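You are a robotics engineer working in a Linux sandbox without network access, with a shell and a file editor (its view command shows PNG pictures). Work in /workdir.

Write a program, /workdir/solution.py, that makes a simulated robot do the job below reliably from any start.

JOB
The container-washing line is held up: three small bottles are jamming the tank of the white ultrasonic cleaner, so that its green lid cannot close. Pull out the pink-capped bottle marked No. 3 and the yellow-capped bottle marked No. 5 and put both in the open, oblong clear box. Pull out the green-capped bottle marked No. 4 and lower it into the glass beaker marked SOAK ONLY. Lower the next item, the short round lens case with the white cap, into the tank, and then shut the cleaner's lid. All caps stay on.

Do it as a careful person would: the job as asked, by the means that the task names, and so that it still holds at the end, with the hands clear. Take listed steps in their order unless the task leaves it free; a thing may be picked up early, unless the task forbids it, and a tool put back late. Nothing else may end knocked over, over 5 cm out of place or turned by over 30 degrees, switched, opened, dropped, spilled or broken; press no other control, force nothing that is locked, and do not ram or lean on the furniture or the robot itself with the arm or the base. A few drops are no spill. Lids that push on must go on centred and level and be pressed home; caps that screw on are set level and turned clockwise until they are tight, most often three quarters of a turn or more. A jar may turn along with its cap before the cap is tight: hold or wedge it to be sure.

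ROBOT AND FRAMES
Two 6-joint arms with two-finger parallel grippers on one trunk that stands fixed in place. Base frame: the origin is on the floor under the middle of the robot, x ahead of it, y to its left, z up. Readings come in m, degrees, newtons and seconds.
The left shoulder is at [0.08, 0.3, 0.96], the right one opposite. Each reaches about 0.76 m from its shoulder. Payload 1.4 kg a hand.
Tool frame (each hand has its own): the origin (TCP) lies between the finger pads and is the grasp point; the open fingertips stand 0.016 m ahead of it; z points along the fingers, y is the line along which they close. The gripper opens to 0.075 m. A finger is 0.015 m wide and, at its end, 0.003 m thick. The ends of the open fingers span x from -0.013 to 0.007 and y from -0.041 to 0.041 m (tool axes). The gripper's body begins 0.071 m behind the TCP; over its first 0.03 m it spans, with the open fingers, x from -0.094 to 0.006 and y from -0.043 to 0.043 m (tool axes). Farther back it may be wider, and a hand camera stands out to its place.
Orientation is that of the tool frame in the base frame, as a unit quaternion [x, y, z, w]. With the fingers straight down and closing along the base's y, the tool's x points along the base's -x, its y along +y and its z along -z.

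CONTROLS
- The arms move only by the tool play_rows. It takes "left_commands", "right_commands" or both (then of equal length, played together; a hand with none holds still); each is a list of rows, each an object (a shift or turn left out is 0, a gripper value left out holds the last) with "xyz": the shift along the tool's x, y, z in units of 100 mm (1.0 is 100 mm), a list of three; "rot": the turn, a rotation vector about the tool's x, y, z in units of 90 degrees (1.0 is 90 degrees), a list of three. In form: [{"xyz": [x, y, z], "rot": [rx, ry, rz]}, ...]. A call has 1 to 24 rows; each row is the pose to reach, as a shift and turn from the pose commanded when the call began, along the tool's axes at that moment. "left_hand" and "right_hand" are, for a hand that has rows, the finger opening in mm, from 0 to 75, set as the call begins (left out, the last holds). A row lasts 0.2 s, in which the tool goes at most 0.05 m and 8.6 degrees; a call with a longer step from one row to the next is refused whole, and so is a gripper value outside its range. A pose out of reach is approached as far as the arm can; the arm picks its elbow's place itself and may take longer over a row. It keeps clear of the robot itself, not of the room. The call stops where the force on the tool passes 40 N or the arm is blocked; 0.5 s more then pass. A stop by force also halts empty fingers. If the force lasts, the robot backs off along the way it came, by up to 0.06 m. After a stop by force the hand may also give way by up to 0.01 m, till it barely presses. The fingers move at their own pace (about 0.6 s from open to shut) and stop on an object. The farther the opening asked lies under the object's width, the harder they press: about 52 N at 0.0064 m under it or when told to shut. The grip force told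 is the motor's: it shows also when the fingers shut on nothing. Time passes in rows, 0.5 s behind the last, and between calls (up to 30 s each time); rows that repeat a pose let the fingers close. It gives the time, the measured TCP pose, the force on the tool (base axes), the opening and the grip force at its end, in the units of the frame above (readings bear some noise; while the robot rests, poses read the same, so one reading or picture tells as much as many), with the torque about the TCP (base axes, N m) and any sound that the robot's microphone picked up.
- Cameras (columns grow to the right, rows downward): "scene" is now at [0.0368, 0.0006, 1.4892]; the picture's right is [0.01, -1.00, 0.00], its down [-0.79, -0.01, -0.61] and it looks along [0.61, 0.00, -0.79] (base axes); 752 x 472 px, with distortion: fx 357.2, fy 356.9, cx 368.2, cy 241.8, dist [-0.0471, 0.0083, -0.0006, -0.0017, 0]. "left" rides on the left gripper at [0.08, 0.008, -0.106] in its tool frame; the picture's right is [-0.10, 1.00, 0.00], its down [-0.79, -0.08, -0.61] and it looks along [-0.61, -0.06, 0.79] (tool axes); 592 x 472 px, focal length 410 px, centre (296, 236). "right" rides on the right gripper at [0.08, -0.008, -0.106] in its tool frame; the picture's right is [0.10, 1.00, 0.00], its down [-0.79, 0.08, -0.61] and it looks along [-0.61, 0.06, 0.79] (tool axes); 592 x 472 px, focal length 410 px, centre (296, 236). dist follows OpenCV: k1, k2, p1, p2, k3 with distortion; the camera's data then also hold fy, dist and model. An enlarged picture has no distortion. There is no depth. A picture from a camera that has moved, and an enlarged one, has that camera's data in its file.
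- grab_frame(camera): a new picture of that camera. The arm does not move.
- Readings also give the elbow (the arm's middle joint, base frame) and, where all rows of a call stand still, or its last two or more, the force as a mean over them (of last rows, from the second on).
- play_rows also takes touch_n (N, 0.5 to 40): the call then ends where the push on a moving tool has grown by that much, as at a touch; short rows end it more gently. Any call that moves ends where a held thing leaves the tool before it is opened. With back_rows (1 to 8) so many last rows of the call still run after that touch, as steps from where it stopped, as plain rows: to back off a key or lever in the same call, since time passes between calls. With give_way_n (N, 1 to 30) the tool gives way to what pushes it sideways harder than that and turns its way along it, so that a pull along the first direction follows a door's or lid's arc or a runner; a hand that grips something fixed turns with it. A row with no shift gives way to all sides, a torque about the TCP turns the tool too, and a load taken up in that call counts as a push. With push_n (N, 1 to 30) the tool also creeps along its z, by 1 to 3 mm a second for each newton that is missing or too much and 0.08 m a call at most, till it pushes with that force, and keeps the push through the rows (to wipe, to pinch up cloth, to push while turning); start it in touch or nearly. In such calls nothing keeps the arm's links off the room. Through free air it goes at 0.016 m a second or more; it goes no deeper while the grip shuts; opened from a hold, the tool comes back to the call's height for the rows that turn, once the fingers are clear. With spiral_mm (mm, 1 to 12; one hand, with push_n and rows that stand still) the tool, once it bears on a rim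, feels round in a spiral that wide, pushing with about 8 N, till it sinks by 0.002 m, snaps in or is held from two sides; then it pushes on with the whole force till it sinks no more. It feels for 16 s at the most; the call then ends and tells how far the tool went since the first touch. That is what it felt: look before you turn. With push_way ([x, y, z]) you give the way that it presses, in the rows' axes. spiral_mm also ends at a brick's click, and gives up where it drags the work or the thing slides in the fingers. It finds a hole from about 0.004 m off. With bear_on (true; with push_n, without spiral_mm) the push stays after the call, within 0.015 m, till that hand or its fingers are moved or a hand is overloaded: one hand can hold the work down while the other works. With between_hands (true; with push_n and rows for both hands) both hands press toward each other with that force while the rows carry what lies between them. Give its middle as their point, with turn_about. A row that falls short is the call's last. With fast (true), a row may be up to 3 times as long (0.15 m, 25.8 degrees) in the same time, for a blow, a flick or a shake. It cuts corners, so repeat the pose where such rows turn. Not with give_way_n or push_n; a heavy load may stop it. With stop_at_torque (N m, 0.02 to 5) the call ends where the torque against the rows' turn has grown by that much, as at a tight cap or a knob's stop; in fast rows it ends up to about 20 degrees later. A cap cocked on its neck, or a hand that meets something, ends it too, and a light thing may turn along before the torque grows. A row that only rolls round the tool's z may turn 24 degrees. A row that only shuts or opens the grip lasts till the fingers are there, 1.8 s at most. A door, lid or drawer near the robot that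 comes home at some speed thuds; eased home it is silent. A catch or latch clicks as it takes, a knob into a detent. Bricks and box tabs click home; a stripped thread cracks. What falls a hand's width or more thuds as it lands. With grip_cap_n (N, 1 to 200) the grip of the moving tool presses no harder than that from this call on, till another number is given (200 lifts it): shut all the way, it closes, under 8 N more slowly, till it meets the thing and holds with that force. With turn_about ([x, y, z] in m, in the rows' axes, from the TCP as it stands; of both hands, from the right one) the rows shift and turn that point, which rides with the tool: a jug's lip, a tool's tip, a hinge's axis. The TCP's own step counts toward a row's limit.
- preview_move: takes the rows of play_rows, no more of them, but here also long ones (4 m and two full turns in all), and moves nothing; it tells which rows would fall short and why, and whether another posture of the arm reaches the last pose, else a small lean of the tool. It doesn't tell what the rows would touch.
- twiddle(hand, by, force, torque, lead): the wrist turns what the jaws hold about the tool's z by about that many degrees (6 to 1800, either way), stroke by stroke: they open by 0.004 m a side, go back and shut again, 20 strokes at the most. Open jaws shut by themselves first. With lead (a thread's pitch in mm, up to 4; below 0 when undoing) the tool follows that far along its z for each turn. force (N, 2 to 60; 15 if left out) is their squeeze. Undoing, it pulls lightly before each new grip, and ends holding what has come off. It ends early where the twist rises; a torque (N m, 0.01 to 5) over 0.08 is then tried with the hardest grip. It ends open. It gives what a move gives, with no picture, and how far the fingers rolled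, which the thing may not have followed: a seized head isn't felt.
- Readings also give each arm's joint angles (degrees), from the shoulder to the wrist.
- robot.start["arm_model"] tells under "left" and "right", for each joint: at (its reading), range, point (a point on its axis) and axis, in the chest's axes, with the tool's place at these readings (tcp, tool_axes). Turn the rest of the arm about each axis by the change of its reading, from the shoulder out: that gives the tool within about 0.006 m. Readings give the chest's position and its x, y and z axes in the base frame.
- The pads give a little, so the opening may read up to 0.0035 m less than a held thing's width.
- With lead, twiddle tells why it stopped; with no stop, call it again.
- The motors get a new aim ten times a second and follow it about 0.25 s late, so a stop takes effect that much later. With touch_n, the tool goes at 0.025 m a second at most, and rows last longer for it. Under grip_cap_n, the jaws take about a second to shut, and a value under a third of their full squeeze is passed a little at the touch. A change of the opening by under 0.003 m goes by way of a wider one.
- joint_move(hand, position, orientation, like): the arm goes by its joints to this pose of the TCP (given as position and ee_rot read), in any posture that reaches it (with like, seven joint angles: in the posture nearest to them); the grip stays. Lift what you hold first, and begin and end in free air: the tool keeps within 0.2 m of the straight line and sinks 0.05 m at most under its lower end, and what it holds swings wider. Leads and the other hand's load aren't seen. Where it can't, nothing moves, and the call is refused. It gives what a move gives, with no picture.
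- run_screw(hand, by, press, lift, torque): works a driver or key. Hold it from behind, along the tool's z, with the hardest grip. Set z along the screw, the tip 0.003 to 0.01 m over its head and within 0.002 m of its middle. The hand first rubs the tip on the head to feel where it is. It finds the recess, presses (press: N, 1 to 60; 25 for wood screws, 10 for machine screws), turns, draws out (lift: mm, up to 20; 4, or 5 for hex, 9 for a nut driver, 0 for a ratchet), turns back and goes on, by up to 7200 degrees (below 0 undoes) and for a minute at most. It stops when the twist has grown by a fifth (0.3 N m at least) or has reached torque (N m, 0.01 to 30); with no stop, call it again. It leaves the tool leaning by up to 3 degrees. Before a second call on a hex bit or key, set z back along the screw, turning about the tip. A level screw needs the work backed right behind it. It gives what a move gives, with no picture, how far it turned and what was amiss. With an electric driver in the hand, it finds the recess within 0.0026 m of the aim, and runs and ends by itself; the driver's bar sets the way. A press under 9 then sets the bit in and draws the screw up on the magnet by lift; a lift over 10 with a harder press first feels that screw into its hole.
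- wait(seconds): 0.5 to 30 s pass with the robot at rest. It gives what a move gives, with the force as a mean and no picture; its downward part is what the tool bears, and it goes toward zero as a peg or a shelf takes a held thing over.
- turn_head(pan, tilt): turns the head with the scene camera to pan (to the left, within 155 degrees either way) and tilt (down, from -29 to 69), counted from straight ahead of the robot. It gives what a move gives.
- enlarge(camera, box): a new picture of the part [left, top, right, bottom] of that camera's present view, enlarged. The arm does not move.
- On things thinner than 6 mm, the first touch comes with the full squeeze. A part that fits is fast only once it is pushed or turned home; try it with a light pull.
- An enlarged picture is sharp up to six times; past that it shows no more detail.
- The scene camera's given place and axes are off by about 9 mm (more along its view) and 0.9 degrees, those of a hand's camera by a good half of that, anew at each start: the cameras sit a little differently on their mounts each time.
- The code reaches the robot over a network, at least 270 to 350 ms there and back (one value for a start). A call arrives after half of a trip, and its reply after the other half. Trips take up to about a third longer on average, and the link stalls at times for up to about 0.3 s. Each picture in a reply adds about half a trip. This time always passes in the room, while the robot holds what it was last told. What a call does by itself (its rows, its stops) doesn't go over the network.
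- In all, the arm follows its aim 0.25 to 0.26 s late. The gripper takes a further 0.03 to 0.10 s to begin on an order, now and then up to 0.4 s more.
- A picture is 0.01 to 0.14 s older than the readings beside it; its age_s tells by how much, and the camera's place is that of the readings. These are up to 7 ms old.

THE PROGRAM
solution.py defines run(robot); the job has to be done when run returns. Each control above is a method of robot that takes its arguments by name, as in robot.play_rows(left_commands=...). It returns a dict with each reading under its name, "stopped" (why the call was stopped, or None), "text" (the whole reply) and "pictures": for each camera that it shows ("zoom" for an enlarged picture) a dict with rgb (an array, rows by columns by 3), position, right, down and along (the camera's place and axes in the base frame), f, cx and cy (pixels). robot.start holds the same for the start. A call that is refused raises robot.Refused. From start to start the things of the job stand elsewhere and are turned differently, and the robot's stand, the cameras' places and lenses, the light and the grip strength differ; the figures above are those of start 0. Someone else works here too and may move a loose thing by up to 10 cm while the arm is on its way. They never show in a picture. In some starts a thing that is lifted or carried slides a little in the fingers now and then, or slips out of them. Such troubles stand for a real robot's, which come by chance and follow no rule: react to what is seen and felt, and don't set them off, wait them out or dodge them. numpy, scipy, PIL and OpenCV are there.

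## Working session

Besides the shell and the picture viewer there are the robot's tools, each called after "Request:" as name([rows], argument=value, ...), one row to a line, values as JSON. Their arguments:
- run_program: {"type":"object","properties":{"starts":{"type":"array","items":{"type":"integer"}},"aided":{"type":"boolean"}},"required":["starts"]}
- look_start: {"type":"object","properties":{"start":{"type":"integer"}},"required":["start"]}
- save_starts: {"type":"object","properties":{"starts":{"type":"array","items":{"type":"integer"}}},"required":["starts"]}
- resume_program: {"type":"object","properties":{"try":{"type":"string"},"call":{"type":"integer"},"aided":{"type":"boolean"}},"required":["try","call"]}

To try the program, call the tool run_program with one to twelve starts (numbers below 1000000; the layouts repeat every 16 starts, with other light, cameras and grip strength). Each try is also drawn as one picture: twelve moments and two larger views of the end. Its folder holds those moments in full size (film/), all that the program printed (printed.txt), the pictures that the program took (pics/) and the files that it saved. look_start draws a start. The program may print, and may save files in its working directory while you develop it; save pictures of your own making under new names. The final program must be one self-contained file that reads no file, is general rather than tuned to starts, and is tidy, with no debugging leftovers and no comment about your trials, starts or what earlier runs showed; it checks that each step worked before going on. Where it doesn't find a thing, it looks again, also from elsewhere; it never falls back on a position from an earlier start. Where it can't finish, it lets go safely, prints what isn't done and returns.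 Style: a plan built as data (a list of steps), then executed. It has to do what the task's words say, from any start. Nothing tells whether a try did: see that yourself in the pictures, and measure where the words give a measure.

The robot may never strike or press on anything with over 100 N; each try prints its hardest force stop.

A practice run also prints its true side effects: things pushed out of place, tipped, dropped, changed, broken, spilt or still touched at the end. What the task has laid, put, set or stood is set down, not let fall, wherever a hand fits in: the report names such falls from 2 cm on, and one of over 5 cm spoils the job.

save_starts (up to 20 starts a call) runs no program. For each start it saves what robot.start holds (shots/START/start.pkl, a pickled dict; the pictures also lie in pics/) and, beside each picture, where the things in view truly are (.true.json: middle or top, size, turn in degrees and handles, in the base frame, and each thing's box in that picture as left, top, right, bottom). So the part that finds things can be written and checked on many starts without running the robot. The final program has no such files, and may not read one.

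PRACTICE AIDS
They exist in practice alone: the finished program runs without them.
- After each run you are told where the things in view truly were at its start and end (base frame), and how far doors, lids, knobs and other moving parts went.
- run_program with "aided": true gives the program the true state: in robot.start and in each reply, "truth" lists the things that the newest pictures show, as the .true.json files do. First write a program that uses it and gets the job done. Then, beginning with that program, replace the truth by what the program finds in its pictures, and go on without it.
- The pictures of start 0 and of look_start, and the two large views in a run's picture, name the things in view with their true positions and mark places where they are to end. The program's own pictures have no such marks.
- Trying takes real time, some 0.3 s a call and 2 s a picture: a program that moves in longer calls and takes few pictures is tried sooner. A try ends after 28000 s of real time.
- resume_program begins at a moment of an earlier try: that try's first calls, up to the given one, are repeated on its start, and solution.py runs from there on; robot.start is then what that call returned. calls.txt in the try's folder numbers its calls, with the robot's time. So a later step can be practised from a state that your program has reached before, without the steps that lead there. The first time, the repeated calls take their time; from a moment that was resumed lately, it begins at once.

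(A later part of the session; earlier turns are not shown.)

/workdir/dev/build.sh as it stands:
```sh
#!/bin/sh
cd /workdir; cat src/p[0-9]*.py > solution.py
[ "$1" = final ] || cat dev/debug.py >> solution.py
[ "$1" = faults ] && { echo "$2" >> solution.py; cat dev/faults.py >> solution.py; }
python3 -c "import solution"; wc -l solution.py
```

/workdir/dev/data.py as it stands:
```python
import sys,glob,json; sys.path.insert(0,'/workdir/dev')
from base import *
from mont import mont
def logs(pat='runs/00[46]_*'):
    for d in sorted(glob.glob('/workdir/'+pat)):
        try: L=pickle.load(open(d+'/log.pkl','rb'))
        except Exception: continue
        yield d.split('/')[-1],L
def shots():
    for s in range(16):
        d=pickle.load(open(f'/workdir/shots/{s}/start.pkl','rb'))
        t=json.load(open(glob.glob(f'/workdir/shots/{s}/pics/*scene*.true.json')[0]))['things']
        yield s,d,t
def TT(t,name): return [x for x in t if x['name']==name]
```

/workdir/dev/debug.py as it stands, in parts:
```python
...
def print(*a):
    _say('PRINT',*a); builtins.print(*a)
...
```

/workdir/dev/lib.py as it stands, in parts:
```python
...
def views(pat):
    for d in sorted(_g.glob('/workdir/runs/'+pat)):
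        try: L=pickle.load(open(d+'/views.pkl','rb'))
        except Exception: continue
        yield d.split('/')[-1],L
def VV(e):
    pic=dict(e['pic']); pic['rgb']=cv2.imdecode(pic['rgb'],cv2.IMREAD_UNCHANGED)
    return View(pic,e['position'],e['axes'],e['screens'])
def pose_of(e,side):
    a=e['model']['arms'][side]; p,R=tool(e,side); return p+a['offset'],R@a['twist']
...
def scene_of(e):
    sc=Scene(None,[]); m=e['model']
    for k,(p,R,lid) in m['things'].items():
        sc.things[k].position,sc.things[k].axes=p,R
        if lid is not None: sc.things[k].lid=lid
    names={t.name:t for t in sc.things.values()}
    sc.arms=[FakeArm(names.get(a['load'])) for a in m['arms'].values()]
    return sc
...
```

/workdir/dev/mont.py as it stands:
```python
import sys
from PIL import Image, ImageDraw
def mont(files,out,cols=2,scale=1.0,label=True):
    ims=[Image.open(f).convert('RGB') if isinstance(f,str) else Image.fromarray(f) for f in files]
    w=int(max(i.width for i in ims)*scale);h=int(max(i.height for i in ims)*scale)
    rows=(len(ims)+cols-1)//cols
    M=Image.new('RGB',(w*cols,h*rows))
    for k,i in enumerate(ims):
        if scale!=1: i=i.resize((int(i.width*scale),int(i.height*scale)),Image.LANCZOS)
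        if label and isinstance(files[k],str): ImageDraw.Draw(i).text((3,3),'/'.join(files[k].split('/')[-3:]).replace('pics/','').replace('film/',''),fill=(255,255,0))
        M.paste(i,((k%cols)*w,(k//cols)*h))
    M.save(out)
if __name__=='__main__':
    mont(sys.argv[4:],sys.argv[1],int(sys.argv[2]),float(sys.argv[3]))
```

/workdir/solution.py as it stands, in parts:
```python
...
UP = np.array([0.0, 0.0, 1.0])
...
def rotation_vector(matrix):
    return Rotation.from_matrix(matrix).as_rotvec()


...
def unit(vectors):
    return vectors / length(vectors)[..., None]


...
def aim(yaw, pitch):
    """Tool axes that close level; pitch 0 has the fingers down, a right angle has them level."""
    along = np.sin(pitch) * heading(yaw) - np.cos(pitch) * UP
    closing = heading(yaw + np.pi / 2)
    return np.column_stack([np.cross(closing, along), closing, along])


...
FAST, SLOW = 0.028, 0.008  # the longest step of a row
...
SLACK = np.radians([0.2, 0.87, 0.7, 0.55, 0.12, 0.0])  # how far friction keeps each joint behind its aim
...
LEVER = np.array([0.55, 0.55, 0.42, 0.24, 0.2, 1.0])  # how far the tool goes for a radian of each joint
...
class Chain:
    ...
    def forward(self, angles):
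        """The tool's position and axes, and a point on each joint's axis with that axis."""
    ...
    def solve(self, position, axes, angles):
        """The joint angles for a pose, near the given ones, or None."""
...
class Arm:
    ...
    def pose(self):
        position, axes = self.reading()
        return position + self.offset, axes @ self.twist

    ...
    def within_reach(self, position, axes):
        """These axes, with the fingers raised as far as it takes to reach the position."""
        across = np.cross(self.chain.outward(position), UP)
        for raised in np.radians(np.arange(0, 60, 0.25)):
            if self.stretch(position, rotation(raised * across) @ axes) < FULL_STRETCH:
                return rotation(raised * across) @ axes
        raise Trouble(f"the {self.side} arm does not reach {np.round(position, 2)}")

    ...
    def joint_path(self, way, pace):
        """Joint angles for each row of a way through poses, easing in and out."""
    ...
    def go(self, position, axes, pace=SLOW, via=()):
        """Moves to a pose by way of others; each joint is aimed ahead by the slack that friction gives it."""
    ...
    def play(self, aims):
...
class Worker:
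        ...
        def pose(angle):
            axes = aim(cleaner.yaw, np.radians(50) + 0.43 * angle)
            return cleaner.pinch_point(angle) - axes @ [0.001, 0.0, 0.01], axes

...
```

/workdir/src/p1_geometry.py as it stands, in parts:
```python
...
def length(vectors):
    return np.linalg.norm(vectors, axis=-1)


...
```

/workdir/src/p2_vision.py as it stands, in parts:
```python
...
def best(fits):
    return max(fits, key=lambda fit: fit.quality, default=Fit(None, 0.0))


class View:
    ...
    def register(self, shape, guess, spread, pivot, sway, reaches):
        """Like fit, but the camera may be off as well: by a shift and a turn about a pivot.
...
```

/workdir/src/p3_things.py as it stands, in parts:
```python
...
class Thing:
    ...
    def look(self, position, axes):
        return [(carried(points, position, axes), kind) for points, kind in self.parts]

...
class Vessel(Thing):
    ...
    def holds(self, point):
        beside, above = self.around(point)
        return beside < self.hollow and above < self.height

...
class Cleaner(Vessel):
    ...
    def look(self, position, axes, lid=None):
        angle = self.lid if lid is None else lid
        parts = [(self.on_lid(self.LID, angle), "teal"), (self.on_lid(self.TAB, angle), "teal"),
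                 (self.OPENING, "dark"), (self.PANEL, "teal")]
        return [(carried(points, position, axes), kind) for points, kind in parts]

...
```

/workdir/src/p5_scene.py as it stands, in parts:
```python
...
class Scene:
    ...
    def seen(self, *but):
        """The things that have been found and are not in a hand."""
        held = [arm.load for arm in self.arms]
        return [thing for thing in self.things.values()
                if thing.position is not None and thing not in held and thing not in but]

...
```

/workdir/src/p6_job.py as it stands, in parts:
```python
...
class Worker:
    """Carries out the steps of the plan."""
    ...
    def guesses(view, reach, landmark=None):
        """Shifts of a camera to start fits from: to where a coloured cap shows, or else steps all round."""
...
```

```bash
cd /workdir; python3 dev/summ.py '017*' | cut -c1-900; echo; grep -n -B12 -A3 "does not make out" runs/017_start146/trace.txt | cut -c1-170; grep -n -B6 -A1 "does not make out" runs/017_start151/trace.txt | cut -c1-170;  grep -n -B9 -A3 "stays 16" runs/017_start144/trace.txt | cut -c1-170
```

```text
017_start144 0.0 PRINT fault planned move beaker 8 0.0; 0.0 PRINT fault planned move case 3 0.0; 0.0 PRINT fault planned slide yellow 5 0.0; 0.0 PRINT fault planned drop case 7 0.0; 97.2 PRINT fault slide yellow-capped bottle; 196.8 PRINT Trouble (lower the green-capped bottle No. 4 into the beaker): the right hand stays 16 mm from its goal; 243.9 PRINT fault belief beaker [-0.078 -0.002  0.   ]; 247.9 PRINT Trouble (lower the green-capped bottle No. 4 into the beaker): the beaker is not where it was seen; 304.6 PRINT fault belief lens case [0.066 0.005 0.   ]; 324.5 PRINT Trouble (lower the lens case into the tank): the lens case is not where it was seen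; 374.4 PRINT fault drop lens case foot [-0.1595 -0.0805  0.0416]; 379.1 PRINT Trouble (lower the lens case into the tank): the arm was stopped: (made up) the held thing left; 509.7 thud; 509.7 PRINT lid before release [-0.0] v 147 force
017_start146 0.0 PRINT fault planned move beaker 7 0.0; 0.0 PRINT fault planned move beaker 4 0.0; 0.0 PRINT fault planned slide yellow 7 0.0; 0.0 PRINT fault planned drop case 8 0.0; 37.7 PRINT Trouble (put the pink-capped bottle No. 3 in the clear box): the left hand's camera does not make out the cleaner; 113.7 PRINT fault slide yellow-capped bottle; 223.8 PRINT fault belief beaker [0.035 0.023 0.   ]; 228.3 PRINT Trouble (lower the green-capped bottle No. 4 into the beaker): the beaker is not where it was seen; 238.0 PRINT fault belief beaker [-0.037  0.013  0.   ]; 254.0 PRINT Trouble (lower the green-capped bottle No. 4 into the beaker): the beaker is not where it was seen; 339.6 PRINT fault drop lens case foot [-0.1602 -0.0811  0.046 ]; 344.4 PRINT Trouble (lower the lens case into the tank): the arm was stopped: (made up) the held thing left; 476.4 PRINT lid before release [-0.0]
017_start147 0.0 PRINT fault planned move box 4 0.0; 0.0 PRINT fault planned move box 3 0.0; 0.0 PRINT fault planned slide case 4 0.0; 0.0 PRINT fault planned drop pink 7 0.0; 58.8 PRINT fault drop pink-capped bottle foot [0.0088 0.0471 0.1234]; 63.5 PRINT Trouble (put the pink-capped bottle No. 3 in the clear box): the arm was stopped: (made up) the held thing left; 120.8 PRINT fault belief clear box [-0.011 -0.064  0.   ]; 131.4 MOVED clear box [ 98. 254.]; 131.4 PRINT Trouble (put the pink-capped bottle No. 3 in the clear box): the clear box is not where it was seen; 146.4 MOVED clear box [ -98. -255.]; 146.4 PRINT fault belief clear box [-0.019 -0.044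  0.   ]; 167.5 NOTFOUND clear box v63; 167.5 PRINT Trouble (put the pink-capped bottle No. 3 in the clear box): the clear box is not where it was seen; 363.8 PRINT fault slide lens case; 485.6 thud; 485.6 PRINT lid before release [-0.0]
017_start151 0.0 PRINT fault planned move case 7 0.0; 0.0 PRINT fault planned move beaker 8 0.0; 0.0 PRINT fault planned slide pink 5 0.0; 0.0 PRINT fault planned drop green 4 0.0; 14.7 PRINT fault slide pink-capped bottle; 40.7 PRINT Trouble (put the pink-capped bottle No. 3 in the clear box): the left hand's camera does not make out the cleaner; 226.1 PRINT fault drop green-capped bottle foot [-0.0016 -0.0493  0.0892]; 230.6 PRINT Trouble (lower the green-capped bottle No. 4 into the beaker): the arm was stopped: (made up) the held thing left; 307.6 PRINT fault belief beaker [0.036 0.012 0.   ]; 410.8 PRINT fault belief lens case [0.026 0.064 0.   ]; 429.0 PRINT Trouble (lower the lens case into the tank): the lens case is not where it was seen; 559.5 PRINT lid before release [0.4] v 143 force [-0.4, -1.8, 2.0]
017_start155 0.0 PRINT fault planned move box 7 0.0; 0.0 PRINT fault planned move box 5 0.0; 0.0 PRINT fault planned slide yellow 7 0.0; 0.0 PRINT fault planned drop pink 8 0.0; 51.2 PRINT fault drop pink-capped bottle foot [0.0103 0.0469 0.1284]; 55.6 PRINT Trouble (put the pink-capped bottle No. 3 in the clear box): the arm was stopped: (made up) the held thing left; 106.1 PRINT fault belief clear box [0.015 0.035 0.   ]; 117.2 PRINT Trouble (put the pink-capped bottle No. 3 in the clear box): the clear box is not where it was seen; 128.1 PRINT fault belief clear box [-0.06   0.071  0.   ]; 145.7 PRINT Trouble (put the pink-capped bottle No. 3 in the clear box): the clear box is not where it was seen; 195.3 PRINT fault slide yellow-capped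 bottle; 444.7 PRINT lid before release [-0.0] v 134 force [-1.9, 1.0, 5.2]
017_start157 0.0 PRINT fault planned move case 7 0.0; 0.0 PRINT fault planned move beaker 7 0.0; 0.0 PRINT fault planned slide case 8 0.0; 0.0 PRINT fault planned drop case 4 0.0; 193.2 PRINT fault belief beaker [ 0.066 -0.027  0.   ]; 196.8 PRINT Trouble (lower the green-capped bottle No. 4 into the beaker): the beaker is not where it was seen; 248.7 PRINT fault belief lens case [0.018 0.039 0.   ]; 248.7 PRINT fault slide lens case; 267.1 PRINT Trouble (lower the lens case into the tank): the lens case is not where it was seen; 301.0 PRINT Trouble (lower the lens case into the tank): the right arm cannot take the pose at [ 0.45 -0.1   1.04]; 334.0 PRINT Trouble (lower the lens case into the tank): the right arm cannot take the pose at [ 0.48 -0.09  1.05]; 391.5 PRINT fault drop lens case foot [-0.1592 -0.0813  0.0388]; 396.3 PRINT Trouble (lower the lens case into the tank): the arm wa
find clear box 110 med 0.76 [(0.54, '157', '23'), (0.58, '144', '25'), (0.58, '157', '40'), (0.65, '155', '44')]
find beaker 87 med 0.71 [(0.56, '157', '71'), (0.57, '146', '96'), (0.59, '147', '111'), (0.59, '155', '97')]
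find capped bottle 209 med 0.91 [(0.67, '146', '109'), (0.67, '146', '138'), (0.67, '151', '99'), (0.68, '146', '121')]
find lens case 78 med 0.71 [(0.4, '157', '138'), (0.42, '157', '158'), (0.43, '157', '150'), (0.46, '157', '130')]
find cleaner 87 med 0.82 [(0.73, '144', '148'), (0.74, '151', '144'), (0.75, '146', '147'), (0.75, '147', '149')]
correct 108 med 0.79 [(0.42, '147', '113'), (0.47, '157', '73'), (0.48, '144', '87'), (0.5, '155', '99')]

17-  14.8 find lens case True v10 q0.71 [ 0.5079 -0.1387  0.8   ] err [18.0, 1.0, 0.0] tilt 0/0  0.2s
18-  14.8 find cleaner True v12 q0.81 [ 0.6673 -0.0586  0.8   ] err [15.0, 1.0, 0.0] tilt 0/0 lid 88.1 0.1s
19-  14.8 find clear box True v13 q0.89 [0.5226 0.2003 0.8   ] err [17.0, 0.0, 1.0] tilt 0/0  0.0s
20-  14.8 find beaker True v14 q0.71 [ 0.54   -0.2457  0.8   ] err [19.0, 2.0, 1.0] tilt 0/0  0.0s
21-  14.8 find lens case True v15 q0.70 [ 0.508  -0.1386  0.8   ] err [18.0, 1.0, 0.0] tilt 0/0  0.2s
22-  14.8 find pink-capped bottle True v16 q0.89 [ 0.6676 -0.0107  0.862 ] err [18.0, 1.0, 0.0] tilt 0/0  0.1s
23-  14.8 find yellow-capped bottle True v17 q0.94 [ 0.6677 -0.0586  0.862 ] err [18.0, 1.0, 0.0] tilt 0/0  0.1s
24-  14.8 find green-capped bottle True v18 q0.89 [ 0.6678 -0.1066  0.862 ] err [18.0, 1.0, 0.0] tilt 0/0  0.1s
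25-  14.8 find clear box True v19 q0.90 [0.5226 0.2003 0.8   ] err [17.0, 0.0, 1.0] tilt 0/0  0.0s
26-  14.8 find pink-capped bottle True v20 q0.90 [ 0.6676 -0.0107  0.862 ] err [18.0, 1.0, 0.0] tilt 0/0  0.1s
27-  14.8   grasp pink-capped bottle ('left', 0.28, 0.0775, 0.006) table None 0.1s
28-  37.7   go left [0.624 0.079 0.976] yaw -64 pitch 70 err [-0.6 -0.5 -2.7] w 0.0749 call 26
29:  37.7 PRINT Trouble (put the pink-capped bottle No. 3 in the clear box): the left hand's camera does not make out the cleaner
30-  43.1   go left [0.607 0.112 1.017] yaw -64 pitch 69 err [ 1.3 -0.3  0.6] w 0.0749 call 29
31-  53.8   go left [0.27 0.42 1.  ] yaw 25 pitch 25 err [-0.3  0.5  1.8] w 0.0749 call 31
32-  54.8 find cleaner True v23 q0.81 [ 0.6673 -0.0586  0.8   ] err [15.0, 1.0, 0.0] tilt 0/0 lid 88.1 0.2s
24-  14.7 find green-capped bottle True v20 q0.89 [ 0.5943 -0.045   0.862 ] err [-6.0, 13.0, 0.0] tilt 0/0  0.1s
25-  14.7 find clear box True v21 q0.83 [0.5653 0.318  0.8   ] err [-8.0, 13.0, 1.0] tilt 0/0  0.0s
26-  14.7 find pink-capped bottle True v22 q0.91 [0.5943 0.0513 0.862 ] err [-6.0, 13.0, 0.0] tilt 0/0  0.1s
27-  14.7   grasp pink-capped bottle ('left', 0.21, 0.076, 0.0) table None 0.3s
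28-  14.7 PRINT fault slide pink-capped bottle
29-  40.7   go left [0.578 0.141 0.979] yaw -80 pitch 66 err [-1.2  0.9 -2.6] w 0.0748 call 29
30:  40.7 PRINT Trouble (put the pink-capped bottle No. 3 in the clear box): the left hand's camera does not make out the cleaner
31-  45.9   go left [0.571 0.178 1.023] yaw -80 pitch 66 err [ 1.3  0.8 -0.4] w 0.0748 call 32
95- 167.4   grasp green-capped bottle ('right', 1.4, 0.0815, 0.006) table None 1.6s
96- 184.1   go right [ 0.549 -0.048  1.017] yaw 40 pitch 46 err [ 0.9 -1.5 -1.8] w 0.0748 call 104
97- 184.1   correct right v57 q0.77 [  8.1  -0.4 -11.5] [ 1.2  5.8 -2.3] off [  8.  -0. -12.] [-1.6  3.7  4.9]
98- 189.2   go right [ 0.582 -0.02   0.975] yaw 40 pitch 46 err [-1.   0.3 -3.7] w 0.0451 call 107
99- 189.2   correct right v58 q0.93 [ 0.1 -0.1 -2.3] [-0.  0.  0.] off [  8.  -0. -14.] [-1.6  3.7  4.9]
100- 192.6   go right [ 0.604 -0.002  0.948] yaw 40 pitch 46 err [3.9 2.3 4. ] w 0.0451 call 109
101- 194.0   go right [ 0.604 -0.002  0.948] yaw 40 pitch 46 err [-2.5 -1.4 -7.8] w 0.0451 call 110
102- 195.5   go right [ 0.604 -0.002  0.948] yaw 40 pitch 46 err [1.1 0.2 3.6] w 0.0451 call 111
103- 196.8   go right [ 0.604 -0.002  0.948] yaw 40 pitch 46 err [ -6.1  -2.1 -14.5] w 0.0451 call 112
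104: 196.8 PRINT Trouble (lower the green-capped bottle No. 4 into the beaker): the right hand stays 16 mm from its goal
105- 201.7   go right [ 0.577 -0.022  0.992] yaw 40 pitch 44 err [-0.4 -0.9  1.7] w 0.053 call 114
106- 209.8   go right [ 0.27 -0.42  1.  ] yaw -25 pitch 25 err [0.2 1.8 4.1] w 0.053 call 116
107- 210.9 find cleaner True v60 q0.81 [0.6071 0.049  0.8   ] err [5.0, 9.0, 0.0] tilt 0/0 lid 88.1 0.1s
```

```bash
cd /workdir; sed -n 108,114p runs/017_start144/calls.txt | cut -c1-400; python3 dev/mont.py /tmp/m.png 2 1.0 runs/017_start146/ov/021.jpg runs/017_start151/ov/023.jpg; grep -n "correct left" runs/017_start146/trace.txt runs/017_start151/trace.txt | awk -F: '!s[$1]++' | cut -c1-200; cat /tmp/mot2.py | head -40
```

```text
108 189.6 s grab_frame
109 192.6 s play_rows
110 194.0 s play_rows
111 195.5 s play_rows
112 196.8 s play_rows
113 198.8 s play_rows
114 201.7 s play_rows
runs/017_start146/trace.txt:43:  70.0   correct left v32 q0.77 [17.6  2.8 -6.7] [0.1 3.  3.2] off [18.  3. -7.] [-1.9  2.1 -3.4]
runs/017_start151/trace.txt:44:  75.7   correct left v34 q0.76 [-4.  19.2 -7.5] [ 1.   2.2 -0.6] off [-4. 19. -8.] [ 1.4  1.8 -0.9]
import pickle,glob,numpy as np,sys
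np.set_printoptions(suppress=True,linewidth=220,precision=2,floatmode='fixed')
D=np.degrees
for d in sorted(glob.glob('/workdir/runs/'+sys.argv[1])):
    M=pickle.load(open(d+'/motion.pkl','rb'))
    for side in ('left','right'):
        out=[]
        for cls in ('corr','slow','fast'):
            row=[]
            for j in range(5):
                A=[];b=[]
                for m in M:
                    if m['side']!=side or m['path'][-1][0]==0: continue
                    c='corr' if len(m['path'])<5 and np.linalg.norm(m['err0'])<0.012 else 'fast' if m['pace']>0.02 else 'slow'
                    if c!=cls: continue
                    mv=m['path'][-1][j]-m['path'][max(0,len(m['path'])-5)][j]
                    if abs(D(mv))<0.15: continue
                    A.append([np.sign(mv),1]); b.append(D(m['aim1'][j]-m['end'][j]))
                A=np.array(A)
                if len(A)<4 or abs(A[:,0].sum())>len(A)-2: row.append('    -    '); continue
                x=np.linalg.lstsq(A,b,rcond=None)[0]; row.append('%.2f~%.2f'%(x[0],np.std(A@x-b)))
            out.append(cls+' '+' '.join(row))
        print(d[-6:],side[0],' | '.join(out))
```

View /tmp/m.png

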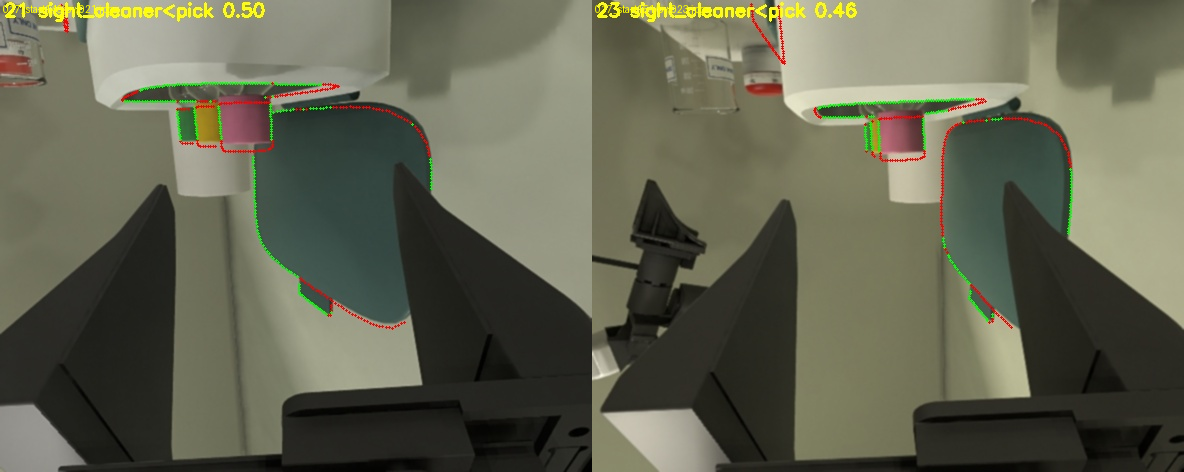

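```bash
cd /workdir; cat > /tmp/sc.py <<'E'
import sys,time; sys.path.insert(0,'/workdir/dev')
from lib import *
import os
if not os.path.exists('/tmp/sc_ds.pkl'):
    D=[]
    for name,L in views('01[1-57]_*'):
        for i,e in enumerate(L):
            if e['tag'].startswith('sight_cleaner'):
                for side in ('left','right'):
                    a=e['model']['arms'][side]; p,R=pose_of(e,side)
                    if a['mount'] is not None and np.linalg.norm(p+R@a['mount'][0]-e['position'])<0.002: D.append((name,i,side,e))
    pickle.dump(D,open('/tmp/sc_ds.pkl','wb'))
D=pickle.load(open('/tmp/sc_ds.pkl','rb'))
def parts_of(e,side):
    sc=scene_of(e); c=sc.cleaner; a=e['model']['arms'][side]; p,R=pose_of(e,side); parts=[]
    if a['load']:
        it=[t for t in sc.things.values() if t.name==a['load']][0]; parts=[(q,None) for q,_ in it.look(p+R@a['hold'][0],R@a['hold'][1])]
    caps=[t for t in sc.seen() if isinstance(t,Item) and t.colour and t.upright and c.holds(t.middle)]
    caps.sort(key=lambda t:length(t.position-e['position']))
    return sc,caps,parts+[t.look(t.position,t.axes)[0] for t in caps]+c.look(c.position,c.axes),p
if __name__=='__main__':
  rng=np.random.default_rng(0); res={}
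  for name,i,side,e in D:
    if e['model']['arms'][side]['sighted']: continue
    v=VV(e); sc,caps,parts,p=parts_of(e,side); lm=caps[0] if caps and 'pick' in e['tag'] else None
    sway=[0.02]*3+[0.06]*3; G=Worker.guesses(v,0.015,lm)
    col=[(q,k if k!='dark' else None) for q,k in parts]
    def reg(P,g,r=(30,20,12,6,3,2)): return v.register(lambda _:P,g,[],p,sway,r)
    t=time.time(); a=best(reg(parts,[*g,0,0,0]) for g in G); ta=time.time()-t
    t=time.time(); b=best(reg(parts,reg(col,[*g,0,0,0]).values,(6,3,2)) for g in G); tb=time.time()-t
    c=reg(parts,a.values,(20,12,6,3,2))
    print(name[4:],i,side[0],len(G),'%.2f %.2f %.2f'%(a.quality,b.quality,c.quality),np.round(1000*a.values[:3]),np.round(1000*b.values[:3]),'%.1f %.1f'%(ta,tb)) if min(a.quality,b.quality)<0.68 or length(a.values[:3]-b.values[:3])>0.003 else None
    res.setdefault('a',[]).append(a.quality); res.setdefault('b',[]).append(b.quality)
  print(len(res['a']),{k:np.percentile(v,[0,5,25,50]) for k,v in res.items()})
E
python3 /tmp/sc.py
```

```text
start141 23 l 4 0.57 0.62 0.57 [ -3.  11. -14.] [-3. 12. -9.] 0.1 0.1
start129 21 l 4 0.64 0.63 0.64 [-16.  -4.  -2.] [-16.  -4.  -2.] 0.1 0.1
start130 21 l 4 0.64 0.64 0.52 [ 8. -5. -7.] [ 8. -5. -7.] 0.1 0.1
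start131 21 l 4 0.67 0.66 0.66 [ 6.  4. -4.] [ 6.  3. -5.] 0.1 0.2
start132 22 l 4 0.68 0.68 0.67 [ 2. -5.  2.] [ 2. -5.  2.] 0.1 0.1
start17218 21 l 4 0.55 0.61 0.55 [-19.   2. -13.] [-19.   2.  -7.] 0.1 0.1
start250005 21 l 4 0.54 0.55 0.54 [-6. -2. -2.] [-6. -2. -2.] 0.1 0.1
start333334 23 l 4 0.57 0.62 0.57 [ 4. 14. -6.] [ 3. 14. -2.] 0.1 0.1
start481207 23 l 4 0.63 0.48 0.63 [ -0.   8. -10.] [-3. 11. -8.] 0.1 0.1
start52003 21 l 4 0.62 0.62 0.62 [-14.   6.  -4.] [-14.   6.  -4.] 0.1 0.2
start560008 21 l 4 0.60 0.64 0.60 [-15.   6.   1.] [-15.   6.   6.] 0.1 0.2
start640009 23 l 4 0.68 0.68 0.67 [-3.  3.  4.] [-3.  3.  4.] 0.1 0.2
start731210 23 l 4 0.67 0.67 0.67 [  4. -11.  -2.] [  4. -11.  -2.] 0.1 0.2
start845211 21 l 4 0.57 0.65 0.58 [ 7. 18.  6.] [ 7. 18. 11.] 0.1 0.2
start990012 23 l 4 0.60 0.67 0.60 [-17. -10.  -0.] [-17. -10.   4.] 0.1 0.1
start560008 21 l 4 0.67 0.67 0.67 [-16.   6.   4.] [-16.   6.   4.] 0.1 0.2
start144 23 l 4 0.63 0.63 0.62 [ 6. 14.  2.] [ 6. 14.  2.] 0.2 0.2
start146 21 l 4 0.50 0.65 0.50 [ 19.   1. -13.] [19.  1. -7.] 0.1 0.1
start151 23 l 4 0.46 0.53 0.46 [ -3.  17. -13.] [-3. 17. -6.] 0.1 0.1
start155 33 l 4 0.56 0.65 0.56 [-1.  4. -5.] [0. 3. 1.] 0.1 0.1
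start157 21 l 4 0.64 0.64 0.59 [-7.  2. -9.] [-7.  2. -9.] 0.1 0.1
99 {'a': array([0.4646, 0.5692, 0.7169, 0.7902]), 'b': array([0.4838, 0.6239, 0.7121, 0.7885])}
```

```bash
cd /workdir; cat > dev/e7.py <<'E'

def _old(a,p,R,st): a.go(p,R)
def _soft(f):
    def g(a,p,R,st):
        global SLACK
        keep=SLACK; st['n']=st.get('n',0)+1; SLACK=keep*f(st['n'])
        try: a.go(p,R)
        finally: SLACK=keep
    return g
def _back(d,gain):
    def g(a,p,R,st):
        st['b']=st.get('b',0)+gain*(p-a.pose()[0])
        a.go(p+st['b']-d*R[:,2],R,SLOW); a.go(p+st['b'],R)
    return g
VAR={'old':_old,'soft':_soft(lambda n:0.75-0.1*n),'back15':_back(0.015,0.8),'back28':_back(0.028,0.8)}
def run(robot):
    w=Worker(robot); L,Rr=w.arms; rng=np.random.default_rng(1); res={k:[] for k in VAR}; r=np.radians
    for a in w.arms: a.go(a.pose()[0]+0.1*UP,a.pose()[1],FAST); a.go(np.array([0.33,a.pose()[0][1],1.06]),aim(0,0.9),FAST)
    for arm,p,y,pt in [(L,[0.6,0.02,1.01],-64,62),(Rr,[0.61,0.0,1.0],40,46),(Rr,[0.47,-0.08,0.97],24,42)]:
        R=aim(r(y),r(pt))
        if arm is Rr: L.go(np.array([0.3,0.4,1.05]),aim(0.3,0.4),FAST)
        for k in range(7):
            for name,f in VAR.items():
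                g=np.array(p)+rng.normal(0,0.003,3); Rg=arm.within_reach(g,R)
                arm.go(g-0.1*R[:,2],Rg,FAST); arm.go(g-0.04*R[:,2]+rng.normal(0,0.003,3),Rg,2*SLOW); arm.go(g,Rg)
                e=[length(arm.pose()[0]-g)]; st={}
                while len(e)<4:
                    if e[-1]>0.002: f(arm,g,Rg,st)
                    e.append(length(arm.pose()[0]-g))
                res[name].append(e)
        arm.go(g-0.1*R[:,2]+0.03*UP,Rg,FAST)
    pickle.dump(res,open('res.pkl','wb'))
    for k,v in res.items():
        v=np.array(v)*1000; v=v[v[:,0]>2]; builtins.print(k,len(v),'mean',np.round(v.mean(0),1),'max',np.round(v.max(0),1),'done',np.round((v<=2).mean(0),2))
E
dev/build.sh; cat dev/e7.py >> solution.py; python3 -c "import solution"
```

```text
1598 solution.py
```

Request:
run_program(starts=[144,151,99124], aided=true)

```text
start 144: the program ran to its end; ended at 917 s after 405 calls; force stops 0; side effects: none; picture: runs/018_start144/film.png
truly, at the start (base frame, m): travel bottle middle [0.6, 0.088, 0.902], turned -90.0 degrees; travel box middle [0.493, 0.336, 0.83], turned 35.0 degrees; travel bottle middle [0.6, 0.04, 0.902], turned -90.0 degrees; travel bottle middle [0.6, -0.008, 0.902], turned -90.0 degrees; soaking beaker middle [0.588, -0.207, 0.847], turned 70.0 degrees; ultrasonic cleaner middle [0.602, 0.04, 0.859], turned -90.0 degrees; ultrasonic cleaner lid middle [0.667, 0.04, 0.99], turned to 88.0 degrees (shut 0.0, open 105.0); dial middle [0.47, -0.33, 0.848], turned to 0.0 degrees (shut 0.0, open 355.0); kitchen timer middle [0.47, -0.33, 0.817], turned -90.0 degrees; ultrasonic cleaner time key middle [0.532, 0.084, 0.853], slid to -0.0 (shut 0.0, open 0.002); sponge middle [0.47, 0.54, 0.816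]; lens case cap middle [0.44, -0.04, 0.833], turned -90.0 degrees; travel bottle cap middle [0.6, 0.088, 0.935], turned -90.0 degrees; kitchen roll middle [0.7, -0.33, 0.915], turned -90.0 degrees; spray bottle trigger middle [0.663, 0.42, 1.025], turned to -0.0 degrees (shut 0.0, open 20.0); ultrasonic cleaner start key middle [0.532, -0.004, 0.853], slid to -0.0 (shut 0.0, open 0.002)
truly, at the end (base frame, m): travel bottle middle [0.6, 0.088, 0.902], turned -90.0 degrees; travel box middle [0.493, 0.336, 0.83], turned 35.0 degrees; travel bottle middle [0.6, 0.04, 0.902], turned -90.0 degrees; travel bottle middle [0.6, -0.008, 0.902], turned -90.0 degrees; soaking beaker middle [0.588, -0.207, 0.847], turned 70.0 degrees; ultrasonic cleaner middle [0.602, 0.04, 0.859], turned -90.0 degrees; ultrasonic cleaner lid middle [0.667, 0.04, 0.99], turned to 88.0 degrees (shut 0.0, open 105.0); lens case cap middle [0.44, -0.04, 0.833], turned -90.0 degrees; travel bottle cap middle [0.6, -0.008, 0.935], turned -90.0 degrees; ultrasonic cleaner start key middle [0.532, -0.004, 0.853], slid to -0.0 (shut 0.0, open 0.002); travel bottle cap middle [0.6, 0.04, 0.935], turned -90.0 degrees; travel bottle cap middle [0.6, 0.088, 0.935], turned -90.0 degrees; dial middle [0.47, -0.33, 0.848], turned to 0.0 degrees (shut 0.0, open 355.0); ultrasonic cleaner time key middle [0.532, 0.084, 0.853], slid to -0.0 (shut 0.0, open 0.002); sponge middle [0.47, 0.54, 0.816]; kitchen timer middle [0.47, -0.33, 0.817], turned -90.0 degrees
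truly, parts that move: ultrasonic cleaner lid turns from 0 (shut) to 105 (open) degrees: 88 at the start, 88 to 88 on the way, 88 at the end; dial turns from 0 (shut) to 355 (open) degrees: 0 at the start, 0 to 0 on the way, 0 at the end; ultrasonic cleaner time key slides from 0 (shut) to 2 (open) mm: -0 at the start, -0 to -0 on the way, -0 at the end; spray bottle trigger turns from 0 (shut) to 20 (open) degrees: -0 at the start, -0 to -0 on the way, -0 at the end; ultrasonic cleaner start key slides from 0 (shut) to 2 (open) mm: -0 at the start, -0 to -0 on the way, -0 at the end
old 14 mean [3.  4.1 2.8 2.3] max [ 4.9 12.9 11.3  5.5] done [0.   0.5  0.64 0.71]
soft 8 mean [3.2 4.2 2.9 2.8] max [4.2 7.9 7.  9.2] done [0.   0.25 0.5  0.5 ]
back15 12 mean [2.8 2.7 2.2 1.9] max [4.4 6.8 5.1 3.9] done [0.   0.25 0.67 0.67]
back28 10 mean [3.4 3.  2.  1.8] max [6.4 5.2 4.  3.2] done [0.  0.1 0.5 0.6]

start 151: the program ran to its end; ended at 851 s after 379 calls; force stops 0; side effects: none; picture: runs/018_start151/film.png
truly, at the start (base frame, m): travel bottle middle [0.6, 0.038, 0.902], turned -90.0 degrees; travel box middle [0.573, 0.305, 0.83], turned -89.0 degrees; travel bottle middle [0.6, -0.01, 0.902], turned -90.0 degrees; travel bottle middle [0.6, -0.058, 0.902], turned -90.0 degrees; soaking beaker middle [0.419, -0.245, 0.847], turned -178.0 degrees; lens case middle [0.44, -0.09, 0.818], turned -90.0 degrees; ultrasonic cleaner middle [0.602, -0.01, 0.859], turned -90.0 degrees; ultrasonic cleaner lid middle [0.667, -0.01, 0.99], turned to 88.0 degrees (shut 0.0, open 105.0); dial middle [0.47, -0.38, 0.848], turned to 0.0 degrees (shut 0.0, open 355.0); kitchen timer middle [0.47, -0.38, 0.817], turned -90.0 degrees; sponge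 middle [0.47, 0.49, 0.816]; lens case cap middle [0.44, -0.09, 0.833], turned -90.0 degrees; ultrasonic cleaner time key middle [0.532, 0.034, 0.853], slid to -0.0 (shut 0.0, open 0.002); spray bottle trigger middle [0.663, 0.37, 1.025], turned to -0.0 degrees (shut 0.0, open 20.0); spray bottle middle [0.7, 0.37, 0.935], turned 0.0 degrees; travel bottle cap middle [0.6, 0.038, 0.935], turned -90.0 degrees
truly, at the end (base frame, m): travel bottle middle [0.6, 0.038, 0.902], turned -90.0 degrees; travel box middle [0.573, 0.305, 0.83], turned -89.0 degrees; travel bottle middle [0.6, -0.01, 0.902], turned -90.0 degrees; travel bottle middle [0.6, -0.058, 0.902], turned -90.0 degrees; soaking beaker middle [0.419, -0.245, 0.847], turned -178.0 degrees; ultrasonic cleaner middle [0.602, -0.01, 0.859], turned -90.0 degrees; ultrasonic cleaner lid middle [0.667, -0.01, 0.99], turned to 88.0 degrees (shut 0.0, open 105.0); lens case cap middle [0.44, -0.09, 0.833], turned -90.0 degrees; travel bottle cap middle [0.6, -0.058, 0.935], turned -90.0 degrees; travel bottle cap middle [0.6, -0.01, 0.935], turned -90.0 degrees; ultrasonic cleaner start key middle [0.532, -0.054, 0.853], slid to -0.0 (shut 0.0, open 0.002); travel bottle cap middle [0.6, 0.038, 0.935], turned -90.0 degrees; ultrasonic cleaner time key middle [0.532, 0.034, 0.853], slid to -0.0 (shut 0.0, open 0.002); sponge middle [0.47, 0.49, 0.816]; dial middle [0.47, -0.38, 0.848], turned to 0.0 degrees (shut 0.0, open 355.0); spray bottle trigger middle [0.663, 0.37, 1.025], turned to -0.0 degrees (shut 0.0, open 20.0)
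truly, parts that move: ultrasonic cleaner lid turns from 0 (shut) to 105 (open) degrees: 88 at the start, 88 to 88 on the way, 88 at the end; dial turns from 0 (shut) to 355 (open) degrees: 0 at the start, 0 to 0 on the way, 0 at the end; ultrasonic cleaner time key slides from 0 (shut) to 2 (open) mm: -0 at the start, -0 to -0 on the way, -0 at the end; spray bottle trigger turns from 0 (shut) to 20 (open) degrees: -0 at the start, -0 to -0 on the way, -0 at the end; ultrasonic cleaner start key slides from 0 (shut) to 2 (open) mm: -0 at the start, -0 to -0 on the way, -0 at the end
old 14 mean [3.4 4.  6.  3.2] max [ 7.3  6.9 17.2  9.3] done [0.   0.29 0.36 0.43]
soft 13 mean [4.  3.1 2.7 1.8] max [ 8.6  8.5 10.   4.2] done [0.   0.46 0.62 0.69]
back15 7 mean [4.1 2.5 1.4 1.3] max [6.  5.1 2.1 1.8] done [0.   0.57 0.86 1.  ]
back28 11 mean [3.1 2.8 1.5 1.9] max [ 6.9 10.1  3.4  8.8] done [0.   0.55 0.82 0.91]

start 99124: the program ran to its end; ended at 807 s after 344 calls; force stops 0; side effects: none; picture: runs/018_start99124/film.png
truly, at the start (base frame, m): travel bottle middle [0.6, 0.038, 0.902], turned -90.0 degrees; travel box middle [0.502, 0.19, 0.83], turned 160.0 degrees; travel bottle middle [0.6, -0.01, 0.902], turned -90.0 degrees; travel bottle middle [0.6, -0.058, 0.902], turned -90.0 degrees; soaking beaker middle [0.539, -0.266, 0.847], turned -150.0 degrees; ultrasonic cleaner middle [0.602, -0.01, 0.859], turned -90.0 degrees; ultrasonic cleaner lid middle [0.667, -0.01, 0.99], turned to 88.0 degrees (shut 0.0, open 105.0); dial middle [0.47, -0.38, 0.848], turned to 0.0 degrees (shut 0.0, open 355.0); kitchen timer middle [0.47, -0.38, 0.817], turned -90.0 degrees; sponge middle [0.47, 0.49, 0.816]; lens case cap middle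 [0.44, -0.09, 0.833], turned -90.0 degrees; ultrasonic cleaner start key middle [0.532, -0.054, 0.853], slid to -0.0 (shut 0.0, open 0.002); ultrasonic cleaner time key middle [0.532, 0.034, 0.853], slid to -0.0 (shut 0.0, open 0.002); spray bottle trigger middle [0.663, 0.37, 1.025], turned to -0.0 degrees (shut 0.0, open 20.0); kitchen roll middle [0.7, -0.38, 0.915], turned -90.0 degrees; spray bottle middle [0.7, 0.37, 0.935], turned 0.0 degrees
truly, at the end (base frame, m): travel bottle middle [0.6, 0.038, 0.902], turned -90.0 degrees; travel box middle [0.502, 0.19, 0.83], turned 160.0 degrees; travel bottle middle [0.6, -0.01, 0.902], turned -90.0 degrees; travel bottle middle [0.6, -0.058, 0.902], turned -90.0 degrees; soaking beaker middle [0.539, -0.266, 0.847], turned -150.0 degrees; ultrasonic cleaner middle [0.602, -0.01, 0.859], turned -90.0 degrees; ultrasonic cleaner lid middle [0.671, -0.01, 0.99], turned to 91.2 degrees (shut 0.0, open 105.0); lens case cap middle [0.44, -0.09, 0.833], turned -90.0 degrees; travel bottle cap middle [0.6, -0.058, 0.935], turned -90.0 degrees; ultrasonic cleaner start key middle [0.532, -0.054, 0.853], slid to -0.0 (shut 0.0, open 0.002); travel bottle cap middle [0.6, -0.01, 0.935], turned -90.0 degrees; travel bottle cap middle [0.6, 0.038, 0.935], turned -90.0 degrees; ultrasonic cleaner time key middle [0.532, 0.034, 0.853], slid to -0.0 (shut 0.0, open 0.002); sponge middle [0.47, 0.49, 0.816]; dial middle [0.47, -0.38, 0.848], turned to 0.0 degrees (shut 0.0, open 355.0); kitchen timer middle [0.47, -0.38, 0.817], turned -90.0 degrees
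truly, parts that move: ultrasonic cleaner lid turns from 0 (shut) to 105 (open) degrees: 88 at the start, 88 to 91.2 on the way, 91.2 at the end; dial turns from 0 (shut) to 355 (open) degrees: 0 at the start, 0 to 0 on the way, 0 at the end; ultrasonic cleaner start key slides from 0 (shut) to 2 (open) mm: -0 at the start, -0 to -0 on the way, -0 at the end; ultrasonic cleaner time key slides from 0 (shut) to 2 (open) mm: -0 at the start, -0 to -0 on the way, -0 at the end; spray bottle trigger turns from 0 (shut) to 20 (open) degrees: -0 at the start, -0 to -0 on the way, -0 at the end
old 7 mean [2.9 4.3 3.2 2.5] max [ 4.8  8.8 15.5 11. ] done [0.   0.43 0.86 0.86]
soft 9 mean [2.8 2.8 2.8 2.4] max [4.2 7.1 8.  6.5] done [0.   0.44 0.44 0.78]
back15 5 mean [2.9 3.2 4.4 5.8] max [ 4.2  4.   8.5 15.2] done [0.  0.2 0.2 0.2]
back28 8 mean [3.2 2.6 1.5 2.3] max [5.4 7.5 2.5 8.6] done [0.   0.62 0.88 0.88]
```

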